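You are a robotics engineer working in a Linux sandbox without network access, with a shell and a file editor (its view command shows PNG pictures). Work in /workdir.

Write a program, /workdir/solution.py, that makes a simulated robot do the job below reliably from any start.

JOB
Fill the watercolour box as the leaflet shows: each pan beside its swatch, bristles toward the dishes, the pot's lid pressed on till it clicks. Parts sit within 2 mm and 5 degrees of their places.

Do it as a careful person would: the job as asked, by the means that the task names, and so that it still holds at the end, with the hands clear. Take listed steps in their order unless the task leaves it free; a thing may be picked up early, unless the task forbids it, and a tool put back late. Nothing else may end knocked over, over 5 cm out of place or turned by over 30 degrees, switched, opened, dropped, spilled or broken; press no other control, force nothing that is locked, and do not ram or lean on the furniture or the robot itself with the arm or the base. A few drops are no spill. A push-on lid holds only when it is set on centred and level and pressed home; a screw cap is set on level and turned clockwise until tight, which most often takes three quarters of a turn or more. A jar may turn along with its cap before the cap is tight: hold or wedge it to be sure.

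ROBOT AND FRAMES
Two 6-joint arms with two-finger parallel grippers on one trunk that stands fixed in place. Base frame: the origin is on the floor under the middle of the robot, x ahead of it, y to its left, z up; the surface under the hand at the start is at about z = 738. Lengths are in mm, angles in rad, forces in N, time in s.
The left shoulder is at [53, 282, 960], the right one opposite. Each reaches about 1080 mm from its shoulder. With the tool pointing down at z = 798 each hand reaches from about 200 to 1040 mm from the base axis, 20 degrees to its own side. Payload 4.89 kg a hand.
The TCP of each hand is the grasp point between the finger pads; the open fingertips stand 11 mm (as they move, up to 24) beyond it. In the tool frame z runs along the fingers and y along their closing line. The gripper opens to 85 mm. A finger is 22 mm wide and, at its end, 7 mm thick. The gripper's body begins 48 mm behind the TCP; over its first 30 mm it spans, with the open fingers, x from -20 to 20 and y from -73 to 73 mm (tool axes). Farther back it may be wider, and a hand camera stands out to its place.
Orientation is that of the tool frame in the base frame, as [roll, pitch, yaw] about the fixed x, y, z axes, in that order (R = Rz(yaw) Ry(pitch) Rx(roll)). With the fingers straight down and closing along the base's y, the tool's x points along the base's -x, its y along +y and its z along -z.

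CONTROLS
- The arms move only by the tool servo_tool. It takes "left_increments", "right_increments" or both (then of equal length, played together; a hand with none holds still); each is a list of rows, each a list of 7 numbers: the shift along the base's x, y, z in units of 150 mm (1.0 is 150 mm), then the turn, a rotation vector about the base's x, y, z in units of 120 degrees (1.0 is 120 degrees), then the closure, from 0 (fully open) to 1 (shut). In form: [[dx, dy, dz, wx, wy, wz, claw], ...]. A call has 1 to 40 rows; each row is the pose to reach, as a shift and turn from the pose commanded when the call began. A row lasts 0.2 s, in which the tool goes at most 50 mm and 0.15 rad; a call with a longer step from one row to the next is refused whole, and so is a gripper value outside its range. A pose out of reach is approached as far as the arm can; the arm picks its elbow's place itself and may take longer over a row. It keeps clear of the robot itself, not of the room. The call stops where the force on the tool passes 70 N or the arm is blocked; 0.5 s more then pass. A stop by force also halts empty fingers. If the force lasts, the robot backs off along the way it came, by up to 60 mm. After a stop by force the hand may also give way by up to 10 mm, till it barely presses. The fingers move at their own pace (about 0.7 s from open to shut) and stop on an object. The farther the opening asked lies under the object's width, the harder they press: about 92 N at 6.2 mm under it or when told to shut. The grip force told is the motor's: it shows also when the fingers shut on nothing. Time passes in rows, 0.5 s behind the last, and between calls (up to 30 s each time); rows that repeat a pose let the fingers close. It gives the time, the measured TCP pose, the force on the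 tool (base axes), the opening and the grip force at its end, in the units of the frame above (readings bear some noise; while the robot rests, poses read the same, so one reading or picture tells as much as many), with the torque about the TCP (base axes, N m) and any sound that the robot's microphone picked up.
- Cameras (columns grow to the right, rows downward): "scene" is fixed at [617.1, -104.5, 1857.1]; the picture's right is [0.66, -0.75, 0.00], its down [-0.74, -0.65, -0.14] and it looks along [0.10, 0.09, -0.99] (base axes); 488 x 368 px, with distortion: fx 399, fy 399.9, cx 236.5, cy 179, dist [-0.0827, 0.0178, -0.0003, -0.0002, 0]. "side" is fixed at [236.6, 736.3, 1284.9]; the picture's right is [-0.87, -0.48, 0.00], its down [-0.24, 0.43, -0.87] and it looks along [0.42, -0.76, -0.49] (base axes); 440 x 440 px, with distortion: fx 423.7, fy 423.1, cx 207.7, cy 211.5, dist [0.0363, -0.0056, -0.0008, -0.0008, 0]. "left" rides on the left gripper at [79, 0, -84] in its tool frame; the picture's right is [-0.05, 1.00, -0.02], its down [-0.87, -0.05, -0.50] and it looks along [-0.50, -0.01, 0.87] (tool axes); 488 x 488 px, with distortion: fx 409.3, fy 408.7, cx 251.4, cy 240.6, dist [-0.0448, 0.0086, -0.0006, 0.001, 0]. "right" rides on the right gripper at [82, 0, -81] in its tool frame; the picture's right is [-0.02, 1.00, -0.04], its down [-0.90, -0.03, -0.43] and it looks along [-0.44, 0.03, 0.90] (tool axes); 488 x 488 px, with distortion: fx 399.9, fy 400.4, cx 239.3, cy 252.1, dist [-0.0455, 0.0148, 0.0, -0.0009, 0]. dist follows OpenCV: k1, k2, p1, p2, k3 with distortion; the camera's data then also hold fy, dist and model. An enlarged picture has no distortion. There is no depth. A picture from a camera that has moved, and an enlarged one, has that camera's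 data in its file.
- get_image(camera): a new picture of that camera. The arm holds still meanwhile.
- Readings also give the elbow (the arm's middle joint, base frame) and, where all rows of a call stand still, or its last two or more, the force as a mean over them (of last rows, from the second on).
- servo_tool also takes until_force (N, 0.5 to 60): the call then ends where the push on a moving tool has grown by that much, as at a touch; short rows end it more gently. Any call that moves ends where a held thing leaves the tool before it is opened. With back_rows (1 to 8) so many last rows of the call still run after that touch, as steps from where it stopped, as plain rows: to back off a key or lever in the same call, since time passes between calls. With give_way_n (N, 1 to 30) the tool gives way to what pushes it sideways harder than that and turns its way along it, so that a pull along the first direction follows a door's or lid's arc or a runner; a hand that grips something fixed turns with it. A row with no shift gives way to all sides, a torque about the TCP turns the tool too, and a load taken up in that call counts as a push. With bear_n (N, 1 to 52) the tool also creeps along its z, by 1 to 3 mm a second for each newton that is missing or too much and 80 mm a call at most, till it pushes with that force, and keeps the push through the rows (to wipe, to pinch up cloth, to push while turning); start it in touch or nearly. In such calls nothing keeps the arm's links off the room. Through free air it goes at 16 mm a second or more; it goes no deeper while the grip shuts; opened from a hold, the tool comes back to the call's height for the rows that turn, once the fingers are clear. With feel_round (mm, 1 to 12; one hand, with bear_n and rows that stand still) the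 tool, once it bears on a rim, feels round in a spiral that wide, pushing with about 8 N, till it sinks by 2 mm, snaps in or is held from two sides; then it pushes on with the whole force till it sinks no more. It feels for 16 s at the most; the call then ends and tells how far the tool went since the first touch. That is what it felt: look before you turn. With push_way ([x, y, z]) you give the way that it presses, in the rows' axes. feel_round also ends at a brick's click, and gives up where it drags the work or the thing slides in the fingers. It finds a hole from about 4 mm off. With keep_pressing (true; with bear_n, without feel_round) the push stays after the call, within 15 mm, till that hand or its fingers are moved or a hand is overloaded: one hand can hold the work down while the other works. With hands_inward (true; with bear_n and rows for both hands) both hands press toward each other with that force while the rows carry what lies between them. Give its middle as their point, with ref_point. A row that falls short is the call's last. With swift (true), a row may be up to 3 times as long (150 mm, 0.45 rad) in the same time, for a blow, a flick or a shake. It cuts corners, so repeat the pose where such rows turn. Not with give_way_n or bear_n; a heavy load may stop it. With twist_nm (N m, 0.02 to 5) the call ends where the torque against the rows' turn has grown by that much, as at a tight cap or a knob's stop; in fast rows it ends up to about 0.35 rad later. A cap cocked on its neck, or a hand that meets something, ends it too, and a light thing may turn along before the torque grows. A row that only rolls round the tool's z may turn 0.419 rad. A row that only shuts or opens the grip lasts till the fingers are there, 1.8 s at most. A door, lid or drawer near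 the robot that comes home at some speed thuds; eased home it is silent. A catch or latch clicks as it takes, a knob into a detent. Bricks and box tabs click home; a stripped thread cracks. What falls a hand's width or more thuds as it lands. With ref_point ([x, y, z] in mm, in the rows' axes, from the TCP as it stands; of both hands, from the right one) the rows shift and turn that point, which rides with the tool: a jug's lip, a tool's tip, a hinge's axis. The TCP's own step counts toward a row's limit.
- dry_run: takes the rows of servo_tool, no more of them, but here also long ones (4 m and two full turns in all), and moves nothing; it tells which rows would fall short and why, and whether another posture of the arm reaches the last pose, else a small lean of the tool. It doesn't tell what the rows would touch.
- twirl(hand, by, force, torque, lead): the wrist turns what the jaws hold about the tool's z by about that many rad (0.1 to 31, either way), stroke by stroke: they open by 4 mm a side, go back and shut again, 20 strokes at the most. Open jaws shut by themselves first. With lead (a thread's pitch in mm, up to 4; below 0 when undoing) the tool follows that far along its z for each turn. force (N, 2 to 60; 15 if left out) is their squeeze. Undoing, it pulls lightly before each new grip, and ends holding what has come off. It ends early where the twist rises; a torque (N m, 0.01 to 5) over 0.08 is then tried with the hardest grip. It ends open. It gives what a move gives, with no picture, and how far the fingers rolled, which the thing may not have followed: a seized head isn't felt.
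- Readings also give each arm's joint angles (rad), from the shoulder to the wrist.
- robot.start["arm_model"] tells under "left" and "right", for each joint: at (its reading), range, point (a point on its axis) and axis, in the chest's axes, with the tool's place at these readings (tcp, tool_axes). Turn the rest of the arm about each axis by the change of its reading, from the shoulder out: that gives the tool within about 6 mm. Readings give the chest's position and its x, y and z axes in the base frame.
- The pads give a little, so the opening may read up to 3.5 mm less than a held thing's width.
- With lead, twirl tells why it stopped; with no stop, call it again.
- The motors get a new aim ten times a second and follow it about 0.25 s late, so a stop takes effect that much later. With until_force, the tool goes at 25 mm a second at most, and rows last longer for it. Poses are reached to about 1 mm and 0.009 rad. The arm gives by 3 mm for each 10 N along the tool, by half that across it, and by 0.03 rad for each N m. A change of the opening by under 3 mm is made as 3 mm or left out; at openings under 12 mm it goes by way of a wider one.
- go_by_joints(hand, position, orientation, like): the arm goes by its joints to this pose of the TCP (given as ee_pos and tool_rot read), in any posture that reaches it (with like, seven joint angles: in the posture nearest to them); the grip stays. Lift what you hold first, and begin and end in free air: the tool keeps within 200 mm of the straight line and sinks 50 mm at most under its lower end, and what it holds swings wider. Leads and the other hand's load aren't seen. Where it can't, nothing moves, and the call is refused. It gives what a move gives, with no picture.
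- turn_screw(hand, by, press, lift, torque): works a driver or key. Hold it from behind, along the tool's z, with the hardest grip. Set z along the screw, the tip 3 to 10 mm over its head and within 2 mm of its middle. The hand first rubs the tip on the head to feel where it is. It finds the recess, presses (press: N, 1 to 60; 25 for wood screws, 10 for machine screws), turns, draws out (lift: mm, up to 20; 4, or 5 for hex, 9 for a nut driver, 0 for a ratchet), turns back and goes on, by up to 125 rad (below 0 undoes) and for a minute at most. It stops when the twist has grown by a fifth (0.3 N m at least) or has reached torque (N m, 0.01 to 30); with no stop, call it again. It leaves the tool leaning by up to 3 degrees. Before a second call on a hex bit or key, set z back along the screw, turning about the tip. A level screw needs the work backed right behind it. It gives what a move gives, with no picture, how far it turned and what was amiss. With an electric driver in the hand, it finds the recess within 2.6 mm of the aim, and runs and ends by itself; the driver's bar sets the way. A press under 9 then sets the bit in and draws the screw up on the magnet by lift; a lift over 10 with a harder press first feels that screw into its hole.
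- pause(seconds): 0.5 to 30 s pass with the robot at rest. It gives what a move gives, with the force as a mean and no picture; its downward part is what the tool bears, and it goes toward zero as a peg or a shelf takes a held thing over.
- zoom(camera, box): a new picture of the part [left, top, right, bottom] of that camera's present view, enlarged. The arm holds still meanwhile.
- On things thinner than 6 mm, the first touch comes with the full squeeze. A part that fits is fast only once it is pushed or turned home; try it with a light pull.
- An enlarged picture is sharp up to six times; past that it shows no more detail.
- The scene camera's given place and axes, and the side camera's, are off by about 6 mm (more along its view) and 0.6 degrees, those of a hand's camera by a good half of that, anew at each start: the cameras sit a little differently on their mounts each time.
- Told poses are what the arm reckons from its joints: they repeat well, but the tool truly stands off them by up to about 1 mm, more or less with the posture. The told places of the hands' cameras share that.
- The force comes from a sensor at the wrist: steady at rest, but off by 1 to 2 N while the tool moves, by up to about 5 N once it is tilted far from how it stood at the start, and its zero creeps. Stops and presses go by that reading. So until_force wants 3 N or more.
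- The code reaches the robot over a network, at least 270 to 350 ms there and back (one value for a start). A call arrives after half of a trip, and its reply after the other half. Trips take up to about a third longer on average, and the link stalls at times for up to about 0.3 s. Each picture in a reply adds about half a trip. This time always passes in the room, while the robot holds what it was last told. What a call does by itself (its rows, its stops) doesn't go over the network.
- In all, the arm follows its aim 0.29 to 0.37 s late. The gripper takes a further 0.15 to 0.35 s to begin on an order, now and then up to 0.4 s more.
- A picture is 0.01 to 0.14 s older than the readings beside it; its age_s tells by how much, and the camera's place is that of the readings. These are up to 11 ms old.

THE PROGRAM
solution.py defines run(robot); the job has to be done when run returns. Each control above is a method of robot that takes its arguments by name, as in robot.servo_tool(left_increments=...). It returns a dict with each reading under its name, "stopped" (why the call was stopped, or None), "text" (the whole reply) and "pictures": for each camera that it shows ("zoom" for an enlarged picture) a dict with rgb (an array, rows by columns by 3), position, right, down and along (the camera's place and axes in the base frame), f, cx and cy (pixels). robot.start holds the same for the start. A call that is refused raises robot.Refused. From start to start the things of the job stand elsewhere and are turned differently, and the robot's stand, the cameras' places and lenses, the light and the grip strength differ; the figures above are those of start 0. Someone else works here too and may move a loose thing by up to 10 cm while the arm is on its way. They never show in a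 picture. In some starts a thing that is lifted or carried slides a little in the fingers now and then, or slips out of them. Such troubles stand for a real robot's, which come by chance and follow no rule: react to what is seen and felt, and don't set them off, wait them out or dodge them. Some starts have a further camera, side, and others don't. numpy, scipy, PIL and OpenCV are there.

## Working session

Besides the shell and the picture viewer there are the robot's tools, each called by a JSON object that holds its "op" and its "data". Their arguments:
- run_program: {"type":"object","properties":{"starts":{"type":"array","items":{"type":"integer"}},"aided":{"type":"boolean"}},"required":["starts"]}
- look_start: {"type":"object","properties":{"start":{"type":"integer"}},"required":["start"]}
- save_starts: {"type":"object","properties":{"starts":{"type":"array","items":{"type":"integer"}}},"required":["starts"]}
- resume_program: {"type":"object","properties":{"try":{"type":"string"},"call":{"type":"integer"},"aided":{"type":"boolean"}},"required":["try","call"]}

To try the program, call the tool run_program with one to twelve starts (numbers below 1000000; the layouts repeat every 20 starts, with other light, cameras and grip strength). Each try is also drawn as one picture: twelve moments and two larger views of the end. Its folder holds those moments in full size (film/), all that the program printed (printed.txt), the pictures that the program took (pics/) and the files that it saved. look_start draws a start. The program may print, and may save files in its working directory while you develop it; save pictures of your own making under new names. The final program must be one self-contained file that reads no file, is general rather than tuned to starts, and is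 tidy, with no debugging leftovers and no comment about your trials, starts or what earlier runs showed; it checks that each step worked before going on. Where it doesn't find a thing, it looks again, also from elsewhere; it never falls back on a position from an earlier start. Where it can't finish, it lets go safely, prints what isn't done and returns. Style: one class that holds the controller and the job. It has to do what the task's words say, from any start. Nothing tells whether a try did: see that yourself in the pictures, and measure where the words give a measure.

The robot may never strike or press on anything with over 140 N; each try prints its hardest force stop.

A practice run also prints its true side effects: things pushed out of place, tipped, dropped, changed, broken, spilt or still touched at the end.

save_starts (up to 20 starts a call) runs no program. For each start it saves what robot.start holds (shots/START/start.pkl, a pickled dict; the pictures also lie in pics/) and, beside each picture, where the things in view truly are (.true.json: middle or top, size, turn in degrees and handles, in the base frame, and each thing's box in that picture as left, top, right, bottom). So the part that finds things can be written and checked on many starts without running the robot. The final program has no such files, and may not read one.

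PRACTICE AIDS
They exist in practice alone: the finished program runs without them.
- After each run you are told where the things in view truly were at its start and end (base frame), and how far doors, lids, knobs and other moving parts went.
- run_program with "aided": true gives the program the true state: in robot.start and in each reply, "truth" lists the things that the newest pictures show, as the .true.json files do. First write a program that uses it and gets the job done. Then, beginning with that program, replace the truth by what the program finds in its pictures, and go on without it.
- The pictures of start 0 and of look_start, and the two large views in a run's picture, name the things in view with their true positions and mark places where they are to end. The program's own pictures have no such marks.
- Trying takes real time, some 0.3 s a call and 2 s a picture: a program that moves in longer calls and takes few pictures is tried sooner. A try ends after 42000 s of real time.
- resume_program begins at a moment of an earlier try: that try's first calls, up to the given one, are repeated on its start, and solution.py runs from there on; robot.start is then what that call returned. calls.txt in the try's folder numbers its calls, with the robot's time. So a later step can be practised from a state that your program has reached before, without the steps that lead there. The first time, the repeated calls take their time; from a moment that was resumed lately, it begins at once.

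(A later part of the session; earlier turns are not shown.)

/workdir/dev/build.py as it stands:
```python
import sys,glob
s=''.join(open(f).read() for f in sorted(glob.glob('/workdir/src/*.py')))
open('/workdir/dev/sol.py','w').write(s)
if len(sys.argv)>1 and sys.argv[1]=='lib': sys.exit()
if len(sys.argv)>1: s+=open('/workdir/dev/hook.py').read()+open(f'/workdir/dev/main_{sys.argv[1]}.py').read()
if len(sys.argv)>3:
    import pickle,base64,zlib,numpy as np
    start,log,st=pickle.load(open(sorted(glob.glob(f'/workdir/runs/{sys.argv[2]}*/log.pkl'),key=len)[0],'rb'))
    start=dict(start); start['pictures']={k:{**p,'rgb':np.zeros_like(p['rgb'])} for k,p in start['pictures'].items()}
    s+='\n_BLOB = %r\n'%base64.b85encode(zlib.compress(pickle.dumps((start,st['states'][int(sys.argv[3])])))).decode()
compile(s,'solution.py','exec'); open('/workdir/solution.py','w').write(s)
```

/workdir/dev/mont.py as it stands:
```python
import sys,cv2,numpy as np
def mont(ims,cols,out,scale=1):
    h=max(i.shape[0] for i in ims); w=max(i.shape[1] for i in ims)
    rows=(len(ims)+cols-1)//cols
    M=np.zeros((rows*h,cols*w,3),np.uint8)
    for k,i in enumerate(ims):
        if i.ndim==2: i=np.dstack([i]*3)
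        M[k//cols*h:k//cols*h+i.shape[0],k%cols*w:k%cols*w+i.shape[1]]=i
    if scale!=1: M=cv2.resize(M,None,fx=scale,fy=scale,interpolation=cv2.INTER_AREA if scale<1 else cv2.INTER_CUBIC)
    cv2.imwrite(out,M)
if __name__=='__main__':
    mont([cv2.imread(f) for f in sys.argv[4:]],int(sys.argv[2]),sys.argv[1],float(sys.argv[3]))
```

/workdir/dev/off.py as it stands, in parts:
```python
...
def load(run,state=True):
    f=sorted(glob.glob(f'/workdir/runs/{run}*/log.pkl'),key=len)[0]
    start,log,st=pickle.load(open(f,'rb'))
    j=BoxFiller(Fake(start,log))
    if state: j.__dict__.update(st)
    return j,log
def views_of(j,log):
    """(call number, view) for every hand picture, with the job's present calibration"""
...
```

```bash
cd /workdir && cat src/b_arm.py src/d_box.py
```

```text
    # ------------------------------------------------------------------ arms

    def tool(self, hand):
        pose = shift(*(self.reading[hand + "_ee_pos"] + self.arm_error[hand]))
        pose[:3, :3] = Rotation.from_euler("xyz", self.reading[hand + "_tool_rot"]).as_matrix()
        return pose

    def chain(self, hand, angles):
        """The tool's pose at these joint angles, with a point and the axis of each joint."""
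        model = self.robot.start["arm_model"][hand]
        frame = shift(*self.robot.start["chest position"])
        frame[:3, :3] = np.transpose(self.robot.start["chest axes"])
        points, axes = [], []
        for point, axis, change in zip(np.array(model["point"]), np.array(model["axis"]),
                                       np.subtract(angles, model["at"])):
            points.append(apply(frame, point))
            axes.append(frame[:3, :3] @ axis)
            joint = turn(*axis * change)
            joint[:3, 3] = point - joint[:3, :3] @ point
            frame = frame @ joint
        tool = shift(*model["tcp"])
        tool[:3, :3] = np.transpose(model["tool_axes"])
        return frame @ tool, np.array(points), np.array(axes)

    def posture(self, hand, pose, bend=0.22):
        """Joint angles for a pose, with the elbow bent and the wrist off the table, or None."""
        model = self.robot.start["arm_model"][hand]
        angles = np.array(model["at"])
        low, high = np.transpose(model["range"])
        for _ in range(25):
            tool, points, axes = self.chain(hand, angles)
            error = between(tool, pose) * [1, 1, 1, 300, 300, 300]
            if norm(error) < 0.3:
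                easy = angles[3] > bend and np.sin(angles[5]) > 0.4 and abs(angles[6]) < 2.9
                return angles if easy and points[3:6, 2].min() > TABLE_GUESS + 125 else None
            rates = np.vstack([np.cross(axes, tool[:3, 3] - points).T, 300 * axes.T])
            step = np.linalg.solve(rates.T @ rates + 30 * np.eye(7), rates.T @ error)
            angles = angles + step * min(1, 0.6 / np.abs(step[:6]).max())
            angles[:6] = np.clip(angles[:6], low[:6], high[:6])
            angles[6] = (angles[6] + np.pi) % (2 * np.pi) - np.pi
        return None

    def outward(self, hand, point):
        """The level way from the arm's base to a point."""
        return (point - np.array(self.robot.start["arm_model"][hand]["point"][1])) * [1, 1, 0]

    def play(self, hand, poses, **options):
        """Send the tool through the poses; returns why it was stopped, or None."""
        closure = float(np.clip(1 - self.opening[hand] / WIDE, 0, 1))
        units = np.repeat([150, 120 * DEG], 3)
        start = self.tool(hand)
        for first in range(0, len(poses), 40):
            batch = poses[first:first + 40]
            rows = [(between(start, pose) / units).tolist() + [closure] for pose in batch]
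            self.reading = self.robot.servo_tool(**{hand + "_increments": rows}, **options)
            if self.load(hand) and not self.gripping(hand):
                raise RuntimeError(f"the {self.held.part.kind} slipped out of the fingers")
            if self.reading["stopped"]:
                return self.reading["stopped"]
            start = batch[-1]
        return None

    @staticmethod
    def line(start, end, pace):
        step = between(start, end)
        count = int(max(norm(step[:3]) / pace, norm(step[3:]) / 0.13)) + 1
        return [nudged(start, step * (i + 1) / count) for i in range(count)]

    def move(self, hand, pose, pace=20, **options):
        return self.play(hand, self.line(self.tool(hand), pose, pace), **options)

    def settle(self, hand, pose, points):
        """Creep toward a pose until these points of the tool's frame stand at their places."""
        for tolerance in (0.65, 0.7, 0.8, 0.9, 1):
            tool = self.tool(hand)
            if norm((apply(tool, points) - apply(pose, points)) * [1, 1, 0.5], axis=1).max() < tolerance:
                return
            self.play(hand, [nudged(tool, 0.8 * between(tool, pose))])

    def jaws(self, hand, opening):
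        """Drive the fingers to an opening; returns the opening they came to."""
        self.opening[hand] = opening
        self.play(hand, [self.tool(hand)] * 2)
        return self.reading[hand + "_width"]

    def gripping(self, hand):
        return self.reading[hand + "_finger_force"] > 5

    def listen(self):
        """Note whether the lid was heard to take during the last move."""
        heard = str(self.reading.get("heard"))
        self.clicked = self.clicked or "snap" in heard or "click" in heard

    def route(self, hand, goal, height):
        """Poses that lead up, across with the lowest point at this height, and down."""
        start = self.tool(hand)
        angles = np.array(self.reading[hand + "_joint angles"])
        final = self.posture(hand, goal, 0.08)
        if final is None:
            raise RuntimeError("a pose is out of reach")
        solids = self.gripper(hand) + self.load(hand)

        def raised(pose):
            return shift(0, 0, max(0, height - self.lowest(solids, pose))) @ pose

        ends = raised(start)[:3, 3], raised(goal)[:3, 3]
        count = int(max(norm(ends[1] - ends[0]) / 42, np.abs(final - angles).max() / 0.115)) + 1
        stations = [start, raised(start), raised(start)]
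        for share in np.arange(1, count) / count:
            pose = self.chain(hand, angles + share * (final - angles))[0]
            stations.append(raised(placed(pose, ends[0] + share * (ends[1] - ends[0]))))
        return stations + [raised(goal), raised(goal), goal]

    def travel(self, hand, goal):
        """Bring the tool to a pose over everything that stands on the table."""
        floor = TABLE_GUESS + 120 if self.box is None else self.box[2, 3] + 36
        solids, obstacles = self.gripper(hand) + self.load(hand), self.obstacles()
        for height in floor + np.array([0, 15, 35, 60, 100]):
            stations = self.route(hand, goal, height)
            if all(self.gap(solids, obstacles, pose) > 8 for pose in stations[2:-2]):
                break
        poses = []
        for here, there in zip(stations, stations[1:]):
            if poses or norm(between(here, there)) > 0.01:
                poses += self.line(here, there, 45)
        stopped = self.play(hand, poses)
        if stopped:
            raise RuntimeError(stopped)
        if norm(between(self.tool(hand), goal)[:3]) > 4:
            self.move(hand, goal)
        if norm(between(self.tool(hand), goal)[:3]) > 4:
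            raise RuntimeError("the arm fell short")

    def park(self, hand):
        rest = shift(400, 500 * SIDE[hand], TABLE_GUESS + 250) @ DOWN
        if norm(between(self.tool(hand), rest)[:3]) > 20:
            self.travel(hand, rest)

    def make_room(self, hand):
        self.park("left" if hand == "right" else "right")
        self.hand = hand

    # ------------------------------------------------------------------ solids

    @staticmethod
    def fingertip(opening):
        """How far the fingertips stand beyond the TCP."""
        return np.interp(opening, [0, 15, 30, 45, 60, 85], [24.3, 24.6, 23.9, 22.1, 19.2, 11.3])

    def fingers(self, opening):
        """The fingers' pads, knuckles and links as solids in the tool's frame."""
        inner, tip = opening / 2, self.fingertip(opening)
        spans = (((-PAD_HALF_WIDTH, inner, tip - 38), (PAD_HALF_WIDTH, inner + 7.5, tip)),
                 ((-8, inner + 7, tip - 38), (8, inner + 17, tip - 16)),
                 ((-15, inner, tip - 52), (15, inner + 30, tip - 36)),
                 ((-20, inner / 2, -48), (20, min(73, inner + 52), tip - 50)))
        return [block(np.eye(4), np.multiply(low, (1, side, 1)), np.multiply(high, (1, side, 1)))
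                for low, high in spans for side in (1, -1)]

    def gripper(self, hand, opening=None):
        """The whole hand with its camera, as solids in the tool's frame."""
        return self.fingers(self.opening[hand] if opening is None else opening) + [
            block(np.eye(4), (-24, -73, -78), (24, 73, -48)),
            block(np.eye(4), (-55, -50, -290), (50, 50, -78)),
            block(self.mount[hand], (-28, -26, -42), (28, 26, 8))]

    def load(self, hand, frame=np.eye(4)):
        """What a hand holds, as solids in the tool's frame or with the tool at a pose."""
        holding = self.held is not None and self.held.hand == hand
        return self.body(self.held.part.kind, frame @ self.held.pose) if holding else []

    def half(self, kind):
        return np.multiply(HALF[kind], self.scale)

    def body(self, kind, pose):
        """A part as solids; four cuboids make an octagon round a round part."""
        if kind in ROUND:
            return [(pose @ turn(0, 0, k * np.pi / 4), self.half(kind) * [1, 0.414, 1])
                    for k in range(4)]
        return [(pose, self.half(kind))]

    def levels(self):
        """The heights of the table, the mat and the box's top."""
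        return self.box[2, 3] + self.scale * np.array([MAT_SPAN[0][2], MAT_SPAN[1][2], 0])

    def leaflet(self):
        """The leaflet, which leans back behind the mat, as a solid with some margin."""
        low, high = np.multiply(MAT_SPAN, self.scale)
        foot = self.mat @ shift(high[0] + 18, (low[1] + high[1]) / 2, low[2])
        return block(foot @ turn(0, 29 * DEG, 0), (0, -216, 0), (30, 216, 315))

    def bodies(self, but=None):
        """The brush rests and the parts as solids, except one part and what is held."""
        solids = [block(self.box, *span, self.scale) for span in REST_SPANS]
        for part in self.parts:
            if part is not but and not (self.held and self.held.part is part):
                solids += self.body(part.kind, part.pose)
        return solids

    def things(self, but=None):
        """Everything that stands on the mat and the table."""
        return [self.leaflet(), block(self.box, *BOX_SPAN, self.scale), *self.bodies(but)]

    def obstacles(self, but=None):
        """The table, the mat and everything on them, once the box has told where they are."""
        if self.mat is None:
            return []
        table = block(shift(0, 0, self.levels()[0]), (150, -900, -60), (1400, 900, 0))
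        return [table, block(self.mat, *MAT_SPAN, self.scale), *self.things(but)]

    @staticmethod
    def lowest(solids, frame=np.eye(4)):
        return min((frame @ pose)[2, 3] - np.abs((frame @ pose)[2, :3]) @ half
                   for pose, half in solids)

    @staticmethod
    def gap(solids, others, frame=np.eye(4)):
        """The least clearance between two sets of solids by separating axes; < 0 in overlap."""
        if not others:
            return np.inf
        poses, halves = frame @ np.array([s[0] for s in solids]), np.array([s[1] for s in solids])
        poses2, halves2 = np.array([s[0] for s in others]), np.array([s[1] for s in others])
        apart = poses2[None, :, :3, 3] - poses[:, None, :3, 3]
        rough = norm(apart, axis=2) - norm(halves, axis=1)[:, None] - norm(halves2, axis=1)
        i, j = np.nonzero(rough <= max(60, rough.min()))
        own, other = poses[i, :3, :3].transpose(0, 2, 1), poses2[j, :3, :3].transpose(0, 2, 1)
        crossed = np.cross(own[:, :, None], other[:, None]).reshape(-1, 9, 3)
        axes = np.concatenate([own, other, crossed], axis=1)
        usable, axes = norm(axes, axis=2) > 0.01, unit(axes)
        spans = np.concatenate([own * halves[i, :, None], other * halves2[j, :, None]], axis=1)
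        gaps = (np.abs(axes @ apart[i, j, :, None])[..., 0]
                - np.abs(axes @ spans.transpose(0, 2, 1)).sum(2))
        return np.where(usable, gaps, -np.inf).max(1).min()

    @staticmethod
    def hidden(eye, points, solids):
        """Which points lie in or behind one of the solids, seen from the eye."""
        covered = np.zeros(len(points), bool)
        for pose, half in solids:
            origin = (eye - pose[:3, 3]) @ pose[:3, :3]
            rays = pose[:3, :3].T @ (points - eye).T + 1e-9
            one, two = (-half - origin)[:, None] / rays, (half - origin)[:, None] / rays
            enter, leave = np.minimum(one, two).max(0), np.maximum(one, two).min(0)
            covered |= (enter < leave) & (enter < 1) & (leave > 0)
        return covered

    # ------------------------------------------------------------------ the box

    def likeliest_box(self, pose, views):
        """The best fit of the box among the poses in which its rows of swatches look the same."""
        guesses = [pose @ shift(0, cells * PITCH * self.scale, 0) @ turn(0, 0, yaw)
                   for cells in (0, 1, -1) for yaw in (0, np.pi)]
        return strongest(self.fit("box", guess, views, [1, 1, 0.2, 0, 0, 0.003]) for guess in guesses)

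    def box_in(self, view, guess):
        """The box as one uncalibrated view shows it near a guess or anywhere else, or None."""
        guesses = [guess] + [pose for rise in (0, -7, 7, -14, 14) for _, pose
                             in self.spot("box", shift(0, 0, guess[2, 3] + rise), view, 2.5)[:1]]
        found = strongest(self.fit("box", pose, [view], ROUGH) for pose in guesses)
        found = self.likeliest_box(found.pose, [view])
        return found.pose if found.support > 0.45 and found.evidence > 40 else None

    def find_box(self):
        """Find the box roughly: where it was, where the scene camera has it or along the table."""
        guesses = [] if self.box is None else [self.box]
        height = self.box[2, 3] if guesses else TABLE_GUESS + 27
        scene = self.make_view(self.robot.get_image(camera="scene")["pictures"]["scene"])
        guesses += [pose for _, pose in self.spot("box", shift(0, 0, height), scene, 4.0)[:1]]
        guesses += [shift(x, y, height) for x in (700, 560) for y in (0, 200, -200)]
        for guess in guesses:
            hand = self.held.hand if self.held else "left" if guess[1, 3] > -100 else "right"
            point = np.minimum(guess[:3, 3], [820, np.inf, np.inf])
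            for view in self.look(hand, point, 320, lean=10 * DEG):
                pose = self.box_in(view, guess)
                if pose is not None:
                    return levelled(pose)
        raise RuntimeError("the box was not found")

    def tour(self, hand):
        """Pictures of the box from many sides."""
        views = []
        for yaw, lean, sway, distance in ((0, 8, 0, 300), (0, 28, 0, 210), (-50, 0, 22, 230),
                                          (-100, 20, 0, 270), (-90, -12, -12, 200),
                                          (0, -18, 0, 220), (50, 0, -22, 230),
                                          (100, 20, 0, 270), (90, -12, 12, 200)):
            views += self.look(hand, self.box[:3, 3], distance, yaw * DEG, lean * DEG, sway * DEG)
        return views

    def swatch_points(self, view, pose):
        """Points on the swatches' edges, the pixels that show them and the way across each."""
        trace = self.trace("box", pose, view, 1.0, [])
        votes = trace.strength * np.exp(-0.5 * (trace.offsets / trace.blur[:, None]) ** 2)
        offsets = trace.offsets[np.arange(len(votes)), votes.argmax(1)]
        model = apply(inv(pose), trace.points) / self.scale
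        good = (votes.max(1) > 0.3) & (model[:, 2] > 0)
        pixels = trace.pixels + (offsets * trace.gain)[:, None] * trace.across
        return view, model[good], pixels[good], (trace.across / trace.gain[:, None])[good]

    def calibrate(self):
        """Measure the box's pose and scale, the cameras' mounts and the arms' disagreement."""
        def misses(values):
            self.box = shift(*values[:3]) @ turn(0, 0, values[3])
            self.scale = values[4]
            for hand, error in zip(SIDE, values[8:].reshape(2, 6)):
                self.arm_error[hand] = SIDE[hand] * values[5:8]
                self.mount_error[hand] = nudged(np.eye(4), error)
            for view in views:
                view.pose = shift(*self.arm_error[view.hand]) @ view.told @ self.mount_error[view.hand]
            rows = [0.3 * values[5:8], values[8:] * np.tile(np.repeat([0.05, 30], 3), 2)]
            for view, model, pixels, across in shots:
                seen = self.project(view, apply(self.box, model * self.scale))
                rows.append(((seen - pixels) * across).sum(1))
            return np.concatenate(rows)

        self.box = self.mat = self.find_box()
        views = self.tour("left") + self.tour("right")
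        values = np.r_[self.box[:3, 3], heading(self.box), self.scale, np.zeros(15)]
        for spread in (ROUGH, (1, 1, 1, 0.003, 0.003, 0.005)):
            fits = [self.fit("box", self.box, [view], spread) for view in views]
            shots = [self.swatch_points(view, found.pose) for view, found in zip(views, fits)
                     if found.support > 0.5]
            if min(sum(shot[0].hand == hand for shot in shots) for hand in SIDE) < 5:
                raise RuntimeError("the cameras saw too little of the box")
            values = least_squares(misses, values, x_scale="jac", loss="soft_l1", f_scale=0.3).x
            scatter = np.std(misses(values))
        if scatter > 0.5:
            raise RuntimeError("the views of the box disagree")
        self.move_box(self.likeliest_box(self.box, views).pose)
        print(f"box at {self.box[:3, 3].round(1)}, turned {heading(self.box) / DEG:.2f} deg, "
              f"scale {self.scale:.4f}, scatter {scatter:.2f} mm")
        for hand, mount in self.mount.items():
            steps = [between(mount, view.mount) for view in views if view.hand == hand]
            self.mount[hand] = nudged(mount, np.mean(steps, axis=0))
        self.mat = self.box
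        return views

    def move_box(self, pose):
        """Take the box, with what lies in it, to stand at another place on the mat."""
        pose = placed(levelled(pose), np.r_[pose[:2, 3], self.box[2, 3]])
        for part in self.parts:
            if self.in_box(part.pose):
                part.pose = pose @ inv(self.box) @ part.pose
        self.box = pose

    def track_box(self, views):
        """Follow the loose box in views that show enough of it; look for it if it is gone."""
        found = self.fit("box", self.box, views, [1.5, 1.5, 0.5, 0, 0, 0.006], solids=self.bodies())
        if found.count >= 45 and found.support > 0.45:
            self.move_box(found.pose)
        elif found.count >= 45:
            self.move_box(self.find_box())
            raise RuntimeError("the box had to be looked for again")

    def swatch_colour(self, x, y, views):
        """A swatch's colour as a share of the white beside it."""
        inner = [(x + dx, y + dy, 0) for dx in (-2, 0, 2) for dy in (-6, -2, 2, 6)]
        white = [(x + dx, y - 14 * np.sign(y), 0) for dx in (-3, -1, 1, 3)]
        pairs = [[self.colour(view, apply(self.box, np.multiply(points, self.scale)))
                  for points in (inner, white)] for view in views]
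        return np.median([one / (two + 1) for one, two in pairs
                          if one is not None and two is not None], axis=0)

    def lay_out(self, views):
        """List the seats in the leaflet's order; in a row, the cell beside a brush rest is first."""
        def add(name, kind, x, y, rim, base=None, colour=None):
            place = np.multiply((x, y, rim - SINK[kind] + HALF[kind][2]), self.scale)
            self.seats[name] = SimpleNamespace(name=name, kind=kind, place=place, colour=colour,
                                               base=self.seats.get(base), part=None, turns=0)

        rows = (("far", 1), ("near", -1))
        for row, way in rows:
            add(f"{row} rail", "rail", way * RAIL_X, 0, 0)
        for row, way in rows:
            add(f"{row} brush", "brush", way * BRUSH_X, 0, REST_SPANS[0][1][2])
        for (row, way), cell in product(rows, (3, 0, 1, 2, 4, 5)):
            add(f"{row} pan {cell + 1}", "pan", way * RAIL_X, CELLS[cell],
                2 * HALF["rail"][2] - SINK["rail"], f"{row} rail",
                self.swatch_colour(way * SWATCH_X, CELLS[cell], views))
        add("middle dish", "dish", 0, WELL_Y, 0)
        add("near dish", "dish", -WELL_X, WELL_Y, 0)
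        add("pot", "pot", WELL_X, WELL_Y, 0)
        add("lid", "lid", WELL_X, WELL_Y, 2 * HALF["pot"][2] - SINK["pot"], "pot")
```

```bash
cd /workdir && cat src/c_see.py
```

```text
    # ------------------------------------------------------------------ pictures

    @staticmethod
    def tints(rgb):
        """Two masks: where a picture is about as white as anything near, and where it is blue."""
        red, green, blue = channels = np.float32(rgb).transpose(2, 0, 1)
        pale = 1.5 * channels.min(0) - 0.5 * channels.max(0)
        palest = ndimage.maximum_filter(ndimage.gaussian_filter(pale, 2), 121)
        return np.dstack([ndimage.maximum_filter(pale, 3) > 0.6 * palest,
                          blue > 1.25 * np.maximum(red, green) + 5])

    def make_view(self, picture, hand=None):
        told = shift(*picture["position"])
        told[:3, :3] = np.transpose([picture["right"], picture["down"], picture["along"]])
        smooth = cv2.GaussianBlur(np.float32(picture["rgb"]), (0, 0), 1, sigmaY=2)
        grain = np.median(norm(np.gradient(smooth, axis=1), axis=2))
        view = SimpleNamespace(
            rgb=np.asarray(picture["rgb"]), hand=hand, told=told, pose=told, fingers=[],
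            focal=np.array([picture["f"], picture.get("fy", picture["f"])]),
            centre=np.array([picture["cx"], picture["cy"]]) - 0.5,
            dist=picture.get("dist", np.zeros(5)), faint=max(1.2, 2.5 * grain),
            tints=self.tints(picture["rgb"]))
        if hand:
            view.pose = shift(*self.arm_error[hand]) @ told @ self.mount_error[hand]
            view.mount = inv(self.tool(hand)) @ shift(*self.arm_error[hand]) @ told
            solids = self.fingers(self.reading[hand + "_width"])
            solids.append(block(np.eye(4), (-20, -73, -78), (22, 73, -44)))
            view.fingers = [(self.tool(hand) @ pose, half + 0.7) for pose, half in solids]
        return view

    @staticmethod
    def project(view, points):
        """The pixels at which points appear."""
        local = (points - view.pose[:3, 3]) @ view.pose[:3, :3]
        depth = np.maximum(local[..., 2], 1)
        x, y = np.clip(local[..., 0] / depth, -1.1, 1.1), np.clip(local[..., 1] / depth, -1.1, 1.1)
        k1, k2, p1, p2, k3 = view.dist
        r = x * x + y * y
        gain = 1 + r * (k1 + r * (k2 + r * k3))
        bent = (x * gain + 2 * p1 * x * y + p2 * (r + 2 * x * x),
                y * gain + 2 * p2 * x * y + p1 * (r + 2 * y * y))
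        return np.stack(bent, axis=-1) * view.focal + view.centre

    def shows(self, view, points, solids=()):
        """Which points are in the picture and not covered by the fingers or the solids."""
        pixels = self.project(view, points)
        inside = ((pixels > 4) & (pixels < np.array(view.rgb.shape[1::-1]) - 5)).all(1)
        inside[inside] = ~self.hidden(view.pose[:3, 3], points[inside], [*view.fingers, *solids])
        return inside

    @staticmethod
    def sample(image, pixels):
        return cv2.remap(np.float32(image), np.float32(pixels), None, cv2.INTER_LINEAR,
                         borderMode=cv2.BORDER_REPLICATE)

    def colour(self, view, points, solids=()):
        """The median colour at the points, or None if most of them are out of sight."""
        seen = self.shows(view, points, solids)
        if seen.mean() < 0.4:
            return None
        return np.median(self.sample(view.rgb, self.project(view, points[seen])[None])[0], axis=0)

    def snap(self, hand, points=None):
        """A picture from the hand's camera, enlarged on the points if there are any."""
        if points is None:
            return self.make_view(self.robot.get_image(camera=hand)["pictures"][hand], hand)
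        lens = self.lens[hand]
        lens.pose = self.tool(hand) @ self.mount[hand] @ self.mount_error[hand]
        limit = np.array(lens.rgb.shape[1::-1])
        pixels = np.clip(self.project(lens, points), 0, limit)
        size = int(np.clip(np.ptp(pixels, axis=0).max(), limit.min() / 4, limit.min()))
        corner = np.clip((pixels.min(0) + pixels.max(0) - size) / 2, 0, limit - size).astype(int)
        reply = self.robot.zoom(camera=hand, box=[*corner.tolist(), *(corner + size).tolist()])
        return self.make_view(reply["pictures"]["zoom"], hand)

    def vantage(self, hand, point, distance, yaw=0.0, lean=0.0, sway=0.0):
        """A free tool pose from which the camera sees the point, or None.

        The fingers lean away from the arm's base (further where the reach asks for it) and
        sway to the side."""
        out = unit(self.outward(hand, point))
        sight = unit(self.mount[hand][:3, 2] + [0.15, 0, 0])
        target = self.mount[hand][:3, 3] + distance * sight
        solids, obstacles = self.gripper(hand, WIDE) + self.load(hand), self.obstacles()
        for tilt in np.arange(lean, 42 * DEG, 6 * DEG):
            tipped = turn(*(np.cross(out, [0, 0, 1]) * tilt + out * sway))
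            pose = shift(*point) @ tipped @ turn(0, 0, yaw) @ DOWN @ shift(*-target)
            if self.posture(hand, pose, 0.3) is not None and self.gap(solids, obstacles, pose) > 15:
                return pose
        return None

    def look(self, hand, point, distance, yaw=0.0, lean=0.0, sway=0.0, frame=None):
        """Go and take a picture of a point; returns a list with that view, or an empty one."""
        pose = self.vantage(hand, point, distance, yaw, lean, sway)
        if pose is None:
            return []
        self.make_room(hand)
        if not self.load(hand):
            self.opening[hand] = WIDE
        self.travel(hand, pose)
        view = self.snap(hand, frame)
        view.fingers += self.load(hand, self.tool(hand))
        return [view]

    # ------------------------------------------------------------------ edge models

    @staticmethod
    def segment(start, end, spacing, sense=0):
        """Points along a straight edge, each followed by the edge's direction and its sense.

        The sense is 1 if the edge is brighter on its left, -1 if on its right, else 0."""
        start, run = np.array(start, float), np.subtract(end, start)
        count = max(2, int(norm(run) / spacing))
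        shares = (np.arange(count)[:, None] + 1) / (count + 1)
        return np.hstack([start + shares * run, np.tile([*unit(run), sense], (count, 1))])

    def rectangle(self, middle, half_x, half_y, spacing, sense=0):
        corners = np.add(middle, [(half_x, half_y, 0), (-half_x, half_y, 0),
                                  (-half_x, -half_y, 0), (half_x, -half_y, 0)])
        return [self.segment(corners[i - 1], corners[i], spacing, sense) for i in range(4)]

    def cuboid(self, low, high, eye, spacing):
        """The edges of a cuboid that border on a face turned to the eye."""
        bounds, edges = np.array([low, high], float), []
        facing = np.array([eye < bounds[0], eye > bounds[1]])
        for axis, i, j in product(range(3), (0, 1), (0, 1)):
            if facing[i, axis - 1] or facing[j, axis - 2]:
                ends = bounds.copy()
                ends[:, axis - 1], ends[:, axis - 2] = bounds[i, axis - 1], bounds[j, axis - 2]
                edges.append(self.segment(*ends, spacing))
        return edges

    def box_edges(self):
        edges = self.rectangle((0, -40, -0.3), 84.8, 140, 10)
        for x in (SWATCH_X, -SWATCH_X):
            edges += self.rectangle((x, 0, LABEL_HEIGHT), 6, 84, 8, 1)
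            for y in CELLS:
                edges += self.rectangle((x, y, LABEL_HEIGHT), 4.7, 10.4, 3, -1)
        return edges

    def pan_edges(self, eye):
        """The walls, the paint that stands a little over the rim, and the chamfered foot."""
        edges = self.cuboid((-15.5, -10, -5.7), (15.5, 10, 7.5), eye, 2)
        for paint, foot in zip(self.rectangle((0, 0, 7.5), 14.25, 8.75, 2, -1),
                               self.rectangle((0, 0, -8.3), 14.2, 8.7, 2)):
            aside, above = unit(eye) @ np.cross(paint[0, 3:6], [0, 0, 1]), unit(eye)[2]
            if above > 0.25:
                edges.append(paint + [0, 0, 0.7 * (aside < 0), 0, 0, 0, 0])
            if aside - 0.5 * above > 0.55:
                edges.append(foot)
        return edges

    def rail_edges(self, eye):
        edges = self.cuboid((-19.9, -88, -6), (19.9, 88, 6.9), eye, 6)
        for y in CELLS if eye[2] > 7 else ():
            edges += self.rectangle((0, y, 6.9), 16.1, 10.6, 5)
        return edges

    @staticmethod
    def brush_edges(eye):
        """Both flanks, the two ends of the ferrule and the butt; the bristles point to -y."""
        stations = [-82.3, -74, -66, -60, -42, -39, -29, 69, 80.5, 82.3]
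        radii = [0.2, 2.4, 3.55, 2.55, 3.2, 3.8, 4.75, 4.8, 3.2, 1.5]
        front = unit(eye * [1, 0, 1])
        side, along = np.cross(front, [0, 1, 0]), np.array([0, 1.0, 0])
        y = np.arange(-78, 80, 3.0)[:, None]
        radius = np.interp(y, stations, radii)
        slope = np.interp(y + 0.5, stations, radii) - np.interp(y - 0.5, stations, radii)
        edges = [np.hstack([y * along + way * radius * side, unit(along + way * slope * side)])
                 for way in (1, -1)]
        arc = np.linspace(-0.7, 0.7, 10)[:, None]
        butt = -2.2 if eye[1] > 82 else 2.2
        for y, radius in ((-60.1, 3.0), (-40.1, 3.85), (82, butt)):
            edges.append(np.hstack([y * along + radius * (np.cos(arc) * front + np.sin(arc) * side),
                                    np.cos(arc) * side - np.sin(arc) * front]))
        return [np.pad(edge, ((0, 0), (0, 1))) for edge in edges]

    def round_edges(self, kind, eye):
        radius, _, height = HALF[kind]
        arc = np.linspace(0, 2 * np.pi, 56, endpoint=False)
        ring = np.stack([np.cos(arc), np.sin(arc), arc, -np.sin(arc), np.cos(arc), arc, arc], 1)
        front = ring[:, :2] @ eye[:2] > radius
        foot = {"dish": 1.4, "pot": 0.8, "lid": 0.3}[kind] - height
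        mouth = -height if kind == "lid" else height

        def circle(size, z, sense=0):
            return ring * [size, size, 0, 1, 1, 0, 0] + [0, 0, z, 0, 0, 0, sense]

        edges = [circle(radius, z)[front | (eye[2] / z > 1)] for z in (height - 0.1, foot)]
        if eye[2] / mouth > 1:
            edges.append(circle(radius - (3.15 if kind == "dish" else 2.1), mouth, -np.sign(mouth)))
        if norm(eye[:2]) > 2 * radius:
            for way in (1, -1):
                angle = np.arctan2(eye[1], eye[0]) + way * np.arccos(radius / norm(eye[:2]))
                x, y = radius * np.cos(angle), radius * np.sin(angle)
                edges.append(self.segment((x, y, foot), (x, y, height), 3))
        return edges

    def edges(self, kind, pose, eye):
        """Points, directions and senses of the edges that a thing at this pose shows to the eye."""
        local = apply(inv(pose), eye) / self.scale
        if kind == "box":
            edges = self.box_edges()
        elif kind in ROUND:
            edges = self.round_edges(kind, local)
        else:
            edges = {"pan": self.pan_edges, "rail": self.rail_edges,
                     "brush": self.brush_edges}[kind](local)
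        edges = np.vstack(edges)
        points, ways = apply(pose, edges[:, :3] * self.scale), edges[:, 3:6] @ pose[:3, :3].T
        across = norm(np.cross(ways, unit(points - eye)), axis=1) > 0.3
        return points[across], ways[across], edges[across, 6]

    # ------------------------------------------------------------------ fitting

    def trace(self, kind, pose, view, reach, solids):
        """For each point of the model's edges, the picture's edges within reach across it."""
        eye = view.pose[:3, 3]
        points, ways, senses = self.edges(kind, pose, eye)
        seen = self.shows(view, points, solids)
        if seen.sum() < 12:
            return None
        points, ways, senses = points[seen], ways[seen], senses[seen]
        pixels = self.project(view, points)
        along = unit(self.project(view, points + 0.1 * ways) - pixels)
        across = along[:, ::-1] * [1, -1]
        normals = unit(np.cross(ways, points - eye))
        gain = ((self.project(view, points + 0.1 * normals) - pixels) * across).sum(1) / 0.1
        count = int(reach * np.median(np.abs(gain))) + 5
        steps = np.arange(-count, count + 1)
        beside = np.linspace(-1, 1, 5) * np.clip(np.median(np.abs(gain)), 2, 5)
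        grid = (pixels[:, None, None] + beside[:, None, None] * along[:, None, None]
                + steps[:, None] * across[:, None, None])
        patch = self.sample(view.rgb, grid.reshape(-1, len(steps), 2)).reshape(*grid.shape[:3], 3)
        change = ndimage.gaussian_filter1d(patch.mean(1), 0.8, axis=1, order=1)
        slope = norm(change, axis=2)
        drift = np.tensordot(patch, beside / (beside @ beside), (1, 0))
        drift = norm(ndimage.gaussian_filter1d(drift, 0.8, axis=1), axis=2)
        before, after = np.roll(slope, 1, 1), np.roll(slope, -1, 1)
        crest = ((slope > before) & (slope >= after) & (slope > 2.2 * drift)
                 & (slope > 0.22 * ndimage.maximum_filter1d(slope, 9, axis=1)))
        crest &= change.sum(2) * (gain * senses)[:, None] >= 0
        crest[:, [0, -1]] = False
        strength = crest * slope ** 3 / (slope ** 3 + view.faint ** 3)
        found = steps + crest * 0.5 * (after - before) / np.maximum(2 * slope - before - after, 1e-6)
        best = np.argsort(-strength * (1 - 0.3 * np.abs(steps) / count), axis=1)[:, :5]
        found, strength = np.take_along_axis(found, best, 1), np.take_along_axis(strength, best, 1)
        return SimpleNamespace(
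            points=points, normals=normals, offsets=found / gain[:, None], strength=strength,
            pixels=pixels, across=across, gain=gain,
            blur=np.hypot(0.35 if kind == "brush" else 0.25, 0.55 / gain))

    def fit(self, kind, guess, views, spread, axes=np.eye(3), solids=()):
        """Fit a thing's edges to the views, from many starts round a guess.

        The spread tells how far off the guess may be, along and about the axes. The result has
        the pose, the share of the edges that were found and the evidence that they add up to."""
        basis = np.kron(np.eye(2), axes) * spread
        pose, total, matched = guess, np.zeros(6), np.zeros(1)
        size = 120 if kind == "box" else max(HALF[kind])
        extent = max(spread[:3]) + 0.5 * size * max(spread[3:])
        for share, starts in ((1, 40), (0.35, 24), (0, 1)):
            reach = 1.6 * share * extent + 0.8
            traces = [self.trace(kind, pose, view, reach, solids) for view in views]
            traces = [trace for trace in traces if trace]
            if not traces:
                return SimpleNamespace(kind=kind, pose=guess, paint=None, count=0, support=0.0,
                                       evidence=-np.inf)
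            points, normals, offsets, strength, blur = (
                np.concatenate([getattr(trace, name) for trace in traces]).astype(np.float32)
                for name in ("points", "normals", "offsets", "strength", "blur"))
            rates = np.hstack([normals, np.cross(points - pose[:3, 3], normals)]) @ basis
            squares = (rates[:, :, None] * rates[:, None]).reshape(-1, 36)
            steps = self.random.normal(0, 0.55 * share, (starts, 6))
            steps[:2] = 0
            widths = reach * np.resize([0.08, 0.3, 0.18], starts)[:, None]
            for fade in (1, 1, 0.7, 0.5, 0.35, 0.2, 0.1, 0, 0):
                width = np.float32(np.maximum(blur, fade * widths))
                moved = np.float32(steps @ rates.T)
                misses = offsets.T[:, None] - moved
                votes = strength.T[:, None] * np.exp(-np.minimum(0.5 * (misses / width) ** 2, 15))
                matched = votes.max(0)
                wanted = moved + (votes ** 2 * misses).sum(0) / ((votes ** 2).sum(0) + 1e-20)
                weights = matched / (2 * width) ** 2
                steps = np.linalg.solve((weights @ squares).reshape(-1, 6, 6) + np.eye(6),
                                        ((weights * wanted) @ rates - total)[..., None])[..., 0]
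            best = np.argmax(matched.sum(1) - 2 * ((total + steps) ** 2).sum(1))
            pose, total, matched = nudged(pose, basis @ steps[best]), total + steps[best], matched[best]
        return SimpleNamespace(kind=kind, pose=pose, paint=None, count=len(matched),
                               support=float(matched.mean()), evidence=float((matched - 0.35).sum()))

    def top_view(self, view, height, cell):
        """The picture laid on a level plane: points, their colours and which are in sight."""
        def plane(xs, ys):
            return np.stack(np.broadcast_arrays(xs[:, None], ys[None], height), axis=-1)

        rough = plane(np.arange(250, 1080, 8.0), np.arange(-720, 720, 8.0))
        solids = [] if self.mat is None else [self.leaflet()]
        seen = self.shows(view, rough.reshape(-1, 3), solids).reshape(rough.shape[:2])
        seen &= unit(view.pose[:3, 3] - rough)[..., 2] > 0.55
        bounds = rough[seen] if seen.any() else rough[0, :1]
        low, high = bounds.min(0) - 8, bounds.max(0) + 8
        grid = plane(np.arange(low[0], high[0], cell), np.arange(low[1], high[1], cell))
        fineness = cell * view.focal[0] / (view.pose[2, 3] - height)
        smooth = cv2.GaussianBlur(np.float32(view.rgb), (0, 0), 0.4 * fineness)
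        flat = cv2.GaussianBlur(self.sample(smooth, self.project(view, grid)), (0, 0), 0.7)
        return grid, flat, self.sample(seen, (grid[..., 1::-1] - rough[0, 0, 1::-1]) / 8) > 0.9

    @staticmethod
    def correlate(field, spots, ways, yaws):
        """Where a field of edges holds an outline: (score, index, yaw).

        Places and ways are complex numbers, and so are edges, with twice their angle. The
        score is that of the lengthwise or of the crosswise edges, whichever is less."""
        shape = [fft.next_fast_len(int(n + np.abs(spots).max()) + 2) for n in field.shape]
        spectrum, lengthwise = fft.fft2(field, shape), np.abs(ways.real) > 0.7
        scores, angles = np.zeros(field.shape), np.zeros(field.shape)

        def turned(yaw):
            at = spots * np.exp(1j * yaw)
            return np.array([at.real, at.imag]), -np.conj(ways * np.exp(1j * yaw)) ** 2

        for yaw in yaws:
            (places, edges), stencil = turned(yaw), np.zeros(shape, np.complex64)
            np.add.at(stencil, tuple(np.rint(-places).astype(int)), edges / len(edges))
            score = fft.ifft2(spectrum * fft.fft2(stencil)).real[:len(field), :field.shape[1]]
            angles[score > scores] = yaw
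            scores = np.maximum(scores, score)
        for index in zip(*np.nonzero((scores == ndimage.maximum_filter(scores, 7)) & (scores > 0.2))):
            places, edges = turned(angles[index])
            match = (edges * ndimage.map_coordinates(field, (places.T + index).T, order=1)).real
            yield min(match[lengthwise].mean(), match[~lengthwise].mean()), index, angles[index]

    def spot(self, kind, resting, view, cell):
        """Where the view shows an outline of a thing that rests so: (score, pose), best first."""
        points, ways, senses = self.edges(kind, resting, resting[:3, 3] + [0, 0, 1000])
        grid, flat, seen = self.top_view(view, np.median(points[:, 2]), cell)
        field = ((np.gradient(flat, axis=0) + 1j * np.gradient(flat, axis=1)) ** 2).sum(2)
        field *= seen / (ndimage.maximum_filter(np.abs(field), 5) + view.faint ** 2)
        field = ndimage.gaussian_filter(np.complex64(field), 0.7)
        spots, ways = points @ [1, 1j, 0] / cell, ways @ [1, 1j, 0]
        span = 2 * np.pi if kind == "box" else 0.01 if kind in ROUND and resting[2, 2] > 0.9 else np.pi
        yaws = np.arange(0, span, 2.2 / np.abs(spots).max())
        outlines = [slice(None)] if kind == "box" else senses == np.unique(senses)[:, None]
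        hits = [(score, shift(*grid[index][:2], 0) @ turn(0, 0, yaw) @ resting) for outline in outlines
                for score, index, yaw in self.correlate(field, spots[outline], ways[outline], yaws)]
        return sorted(hits, key=lambda hit: -hit[0])

    def spot_brushes(self, height, view):
        """Where the view shows a blue-green streak like a brush's handle: (score, pose)."""
        grid, flat, seen = self.top_view(view, height, 1.25)
        tint = np.log((flat[..., 1] + flat[..., 2] + 20) / (2 * flat[..., 0] + 20))
        tint = ndimage.white_tophat(ndimage.gaussian_filter(tint, 1), 15) * seen
        hits = []
        for threshold in (0.12, 0.22, 0.35):
            labels, _ = ndimage.label(tint > threshold)
            for label in np.nonzero(np.bincount(labels.ravel())[1:] > 200)[0]:
                points = grid[labels == label + 1]
                points, middle = points - points.mean(0), points.mean(0)
                way = np.linalg.eigh(points.T @ points)[1][:, 2]
                along = points @ way
                score = 1 - abs(np.ptp(along) / (HANDLE_LENGTH * self.scale) - 1)
                if score > 0.85 and norm(np.cross(points, way), axis=1).mean() < 4:
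                    middle = middle + way * (along.min() + along.max()) / 2
                    back = shift(0, (HANDLE_LENGTH / 2 - HALF["brush"][1]) * self.scale, 0)
                    yaw = np.arctan2(-way[0], way[1])
                    hits.append((score, shift(*middle) @ turn(0, 0, yaw) @ back))
        return hits
```

```bash
cd /workdir && cat dev/off.py | head -120; ls; ls runs 2>/dev/null | tail -12; cat dev/tr.sh
```

```text
"""offline helpers: load a run's log, rebuild a job, draw overlays"""
import sys, pickle, importlib, subprocess, cv2, numpy as np, json, glob, time
sys.path.insert(0,'/workdir/dev')
subprocess.run([sys.executable,'/workdir/dev/build.py','lib'],check=True)
import sol
from sol import *
from mont import mont
np.set_printoptions(suppress=True, precision=2, linewidth=170)
def dec(q):
    q=dict(q); q['pictures']={c:{**p,'rgb':cv2.imdecode(p['rgb'],1)} for c,p in q.get('pictures',{}).items()}
    return q
class Fake:
    class Refused(Exception): pass
    def __init__(s,start,log): s.start=start; s.log=log; s.i=0
    def __getattr__(s,name):
        def call(**k):
            n,kk,q=s.log[s.i]; s.i+=1
            assert n==name,(n,name,s.i)
            return dec(q)
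        return call
def load(run,state=True):
    f=sorted(glob.glob(f'/workdir/runs/{run}*/log.pkl'),key=len)[0]
    start,log,st=pickle.load(open(f,'rb'))
    j=BoxFiller(Fake(start,log))
    if state: j.__dict__.update(st)
    return j,log
def views_of(j,log):
    """(call number, view) for every hand picture, with the job's present calibration"""
    out=[]; keep=j.reading; j.reading=j.robot.start
    for i,(n,k,q) in enumerate(log):
        if 'left_ee_pos' in q: j.reading=q
        if n in('get_image','zoom') and k['camera'] in SIDE:
            v=j.make_view(list(dec(q)['pictures'].values())[0],k['camera']); v.call=i+1; v.zoom=n=='zoom'; v.reading=j.reading; v.tool=j.tool(k['camera']); out.append(v)
    j.reading=keep
    return out
def draw(j,view,things,up=2,solids=(),crop=None):
    im=cv2.resize(view.rgb[...,::-1],None,fx=up,fy=up,interpolation=cv2.INTER_CUBIC); allp=[]
    for t in things:
        kind,pose=t[:2]; col=t[2] if len(t)>2 else (0,255,0)
        p,_,_=j.edges(kind,pose,view.pose[:3,3]); s=j.shows(view,p,solids)
        px=(j.project(view,p[s])+.5)*up-.5; allp+=list(px)
        for u,v in px: cv2.circle(im,(int(u*16),int(v*16)),12,col,-1,cv2.LINE_AA,4)
    if crop and allp:
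        c=(np.min(allp,0)+np.max(allp,0))/2; im=cv2.getRectSubPix(im,(crop,crop),tuple(np.round(c)+.5))
    return im
def drawsolids(j,view,solids,im,up=1,col=(0,255,255)):
    for pose,half in solids:
        c=apply(pose,np.array(list(product((-1,1),repeat=3)))*half); px=(j.project(view,c)+.5)*up-.5
        for a in range(8):
            for b in (1,2,4):
                if not a&b: cv2.line(im,tuple(px[a].astype(int)),tuple(px[a|b].astype(int)),col,1)
    return im
def rpy(T): return np.r_[T[:3,3],Rotation.from_matrix(T[:3,:3]).as_euler('xyz',degrees=True)]
def drawfit(j,view,kind,pose,size=300,solids=(),pad=1.25):
    """crop round a thing; green = matched edge point, red = unmatched, with the offset to the nearest edge"""
    tr=j.trace(kind,pose,view,1.5,solids)
    if tr is None: return np.zeros((size,size,3),np.uint8)
    c=(tr.pixels.min(0)+tr.pixels.max(0))/2; up=size/(np.ptp(tr.pixels,axis=0).max()*pad)
    M=np.array([[up,0,size/2-c[0]*up],[0,up,size/2-c[1]*up]]); im=cv2.warpAffine(view.rgb[...,::-1],M,(size,size),flags=cv2.INTER_CUBIC)
    votes=tr.strength*np.exp(-.5*(tr.offsets/tr.blur[:,None])**2); m=votes.max(1)
    for p,s in zip(tr.pixels*up+M[:,2],m): cv2.circle(im,(int(p[0]*16),int(p[1]*16)),20,(0,int(255*min(1,2*s)),int(255*min(1,2-2*s))),-1,cv2.LINE_AA,4)
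    cv2.putText(im,'%.2f'%m.mean(),(3,14),0,.45,(0,255,255),1)
    return im
def mosaic(j,V,z,cell=2.0,x0=1000,x1=400,y0=620,y1=-640):
    xs=np.arange(x0,x1,-cell); ys=np.arange(y0,y1,-cell)
    g=np.stack(np.broadcast_arrays(xs[:,None],ys[None],z),-1); P=g.reshape(-1,3)
    best=np.full(g.shape[:2],-1.0); out=np.zeros(g.shape,np.uint8)
    for v in V:
        s=j.shows(v,P).reshape(g.shape[:2]); q=np.where(s,unit(v.pose[:3,3]-g)[...,2],-2); m=q>best
        out[m]=j.sample(v.rgb,j.project(v,g))[m]; best=np.maximum(best,q)
    out=out[...,::-1].copy()
    for p in j.parts:
        c=j.corners(p.kind,p.pose,3); px=np.c_[(y0-c[:,1])/cell,(x0-c[:,0])/cell]
        cv2.polylines(out,[cv2.convexHull(px.astype(np.int32))],True,(0,255,0),1)
    return out
dev
pics
runs
shots
solution.py
src
start0
v
015_start3
015_start34
015_start4
015_start9
016_start1
016_start14
016_start16
016_start2
016_start3
016_start34
016_start4
016_start9
#!/bin/bash
# usage: tr.sh run from to [width]
sed "s/{'until_force': \([0-9]*\)}/\1/; s/  */ /g" runs/$1/trace.txt | awk -v a=$2 -v b=$3 '{n=substr($1,2)+0} n>=a && n<=b' | cut -c1-${4:-150}
```

```bash
cd /workdir && dev/tr.sh 016_start34 200 262 190 | grep -v " fit " | head -70; ls runs/016_start34 | head; ls runs/016_start34/pics | sed -n 60,100p | tr '\n' ' '
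```

```text
#200 t=389 move left 7 free left [-0.4 -0. 0.9] F [-0.1, 0.7, 0.6] []
#200 t=389 settle [ 0.4 0. -0.9 0.2 0.2 -0.3]
#201 t=391 jaws left 32.3 -> 37.5 50.4 F [0.0, 0.3, 0.1]
#202 t=393 FAIL advance the rail slipped out of the fingers
#202 t=393 PRINT near rail: the rail slipped out of the fingers
#202 t=393 recover
#203 t=395 search rail [793.5 108.7 777.7 0.3 0.3 93.2]
#203 t=395 strike rail [793.5 108.7 777.7 0.3 0.3 93.2]
#213 t=408 discover [('rail', 794, 109, 752, 0, 0, 93, 0.75)] missing {}
#213 t=408 == advance near rail cpu 82
#219 t=419 inspect True rail [793.3 108.8 753.2 0.2 -0. 93.3] None
#219 t=419 pick left rail cost 1.5 w 37.3 open 46.3 [ 765.4 107.1 775.8 180. -0.2 -176.7] -> [743.5 -0.3 787.8 180. 0. 93.7]
#222 t=426 move left 7 free left [-0.3 -0.1 -0.3] F [-0.2, 0.3, 0.0] []
#222 t=426 settle [ 0.3 0.1 0.3 0. -0.1 -0. ]
#223 t=428 jaws left 32.3 -> 37.2 50.4 F [0.1, 0.3, -0.2]
#227 t=436 move left 8 free left [ 0.2 -0.1 -0.9] F [-0.1, 0.0, -1.3] []
#228 t=438 move left 8 free left [-0.2 -0.3 -0.1] F [0.2, 0.4, -0.7] []
#229 t=440 move left 8 free left [-0.4 -0.4 0.5] F [1.3, 3.1, -0.4] []
#230 t=442 move left 8 free left [ 0.1 0. -0.1] F [0.5, 3.3, 0.2] []
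#231 t=444 move left 8 stopped left [ 0.6 1.1 -4.4] F [0.4, 0.8, -0.2] []
#232 t=446 jaws left 46.3 -> 46.8 0.3 F [0.0, 0.6, -0.1]
#233 t=448 == advance near rail cpu 83
#239 t=459 inspect True rail [745.1 -30.6 764.9 0.1 -0. 3.7] None
#239 t=459 seated True near rail [-0.3 -0.6 -0.4 0.1 -0. -0.1]
#239 t=459 == advance far brush cpu 84
#245 t=470 inspect True brush [ 725.6 201.2 759.5 1.3 0. -176.2] None
#245 t=470 pick left brush cost 7.2 w 9.3 open 15.3 [ 726.3 191.7 781.9 -180. -22.7 93.8] -> [799.6 -16.3 798.7 180. -24. -86.1]
#248 t=481 move left 7 stopped left [-0.1 2.1 -6.8] F [-1.7, 0.4, 0.3] []
#248 t=481 FAIL advance the fingers met something on their way to the brush
#248 t=481 PRINT far brush: the fingers met something on their way to the brush
#248 t=481 recover
#249 t=483 == advance far brush cpu 85
#255 t=494 inspect True brush [ 725.7 201. 759.6 1.3 0. -176.2] None
#255 t=494 pick left brush cost 7.3 w 9.3 open 15.3 [726.4 191.5 782. 180. 22.7 -86.2] -> [799.6 -16.3 798.7 180. 24. 93.9]
#258 t=502 move left 7 stopped left [-0.5 2.6 -6.7] F [-2.0, -0.4, 1.0] []
#258 t=502 FAIL advance the fingers met something on their way to the brush
#258 t=502 PRINT far brush: the fingers met something on their way to the brush
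#258 t=502 recover
#259 t=504 == advance far brush cpu 86
calls.txt
film
film.png
log.pkl
pics
printed.txt
solution.py
trace.txt
068_right.png 070_right.json 070_right.png 072_right.json 072_right.png 075_right.json 075_right.png 077_right.json 077_right.png 079_right.json 079_right.png 082_right.json 082_right.png 084_right.json 084_right.png 086_right.json 086_right.png 089_right.json 089_right.png 091_right.json 091_right.png 093_right.json 093_right.png 096_right.json 096_right.png 098_right.json 098_right.png 102_left.json 102_left.png 104_left.json 104_left.png 106_left.json 106_left.png 108_left.json 108_left.png 111_left.json 111_left.png 113_left.json 113_left.png 115_left.json 115_left.png 
```

```bash
cd /workdir && cat > /tmp/a.py <<'E'
import sys; sys.path.insert(0,'/workdir/dev')
from off import *
ims=[]
for run,calls in (('016_start34',(240,248)),('016_start1',(350,362)),('016_start3',(399,409))):
    j,log=load(run); V=[v for v in views_of(j,log) if calls[0]<=v.call<=calls[1]]
    print(run,[v.call for v in V])
    ims+=[cv2.resize(v.rgb[...,::-1],(400,400),interpolation=cv2.INTER_AREA) for v in V[:4]]+[np.zeros((400,400,3),np.uint8)]*(4-len(V[:4]))
cv2.imwrite('v/a.png',np.vstack([np.hstack(ims[i:i+4]) for i in range(0,12,4)]))
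E
python /tmp/a.py; cat dev/mont.py | head -20
```

```text
016_start34 [241, 243, 245, 247]
016_start1 [351, 353, 355, 359, 361]
016_start3 [399, 401, 403, 405, 407]
import sys,cv2,numpy as np
def mont(ims,cols,out,scale=1):
    h=max(i.shape[0] for i in ims); w=max(i.shape[1] for i in ims)
    rows=(len(ims)+cols-1)//cols
    M=np.zeros((rows*h,cols*w,3),np.uint8)
    for k,i in enumerate(ims):
        if i.ndim==2: i=np.dstack([i]*3)
        M[k//cols*h:k//cols*h+i.shape[0],k%cols*w:k%cols*w+i.shape[1]]=i
    if scale!=1: M=cv2.resize(M,None,fx=scale,fy=scale,interpolation=cv2.INTER_AREA if scale<1 else cv2.INTER_CUBIC)
    cv2.imwrite(out,M)
if __name__=='__main__':
    mont([cv2.imread(f) for f in sys.argv[4:]],int(sys.argv[2]),sys.argv[1],float(sys.argv[3]))
```

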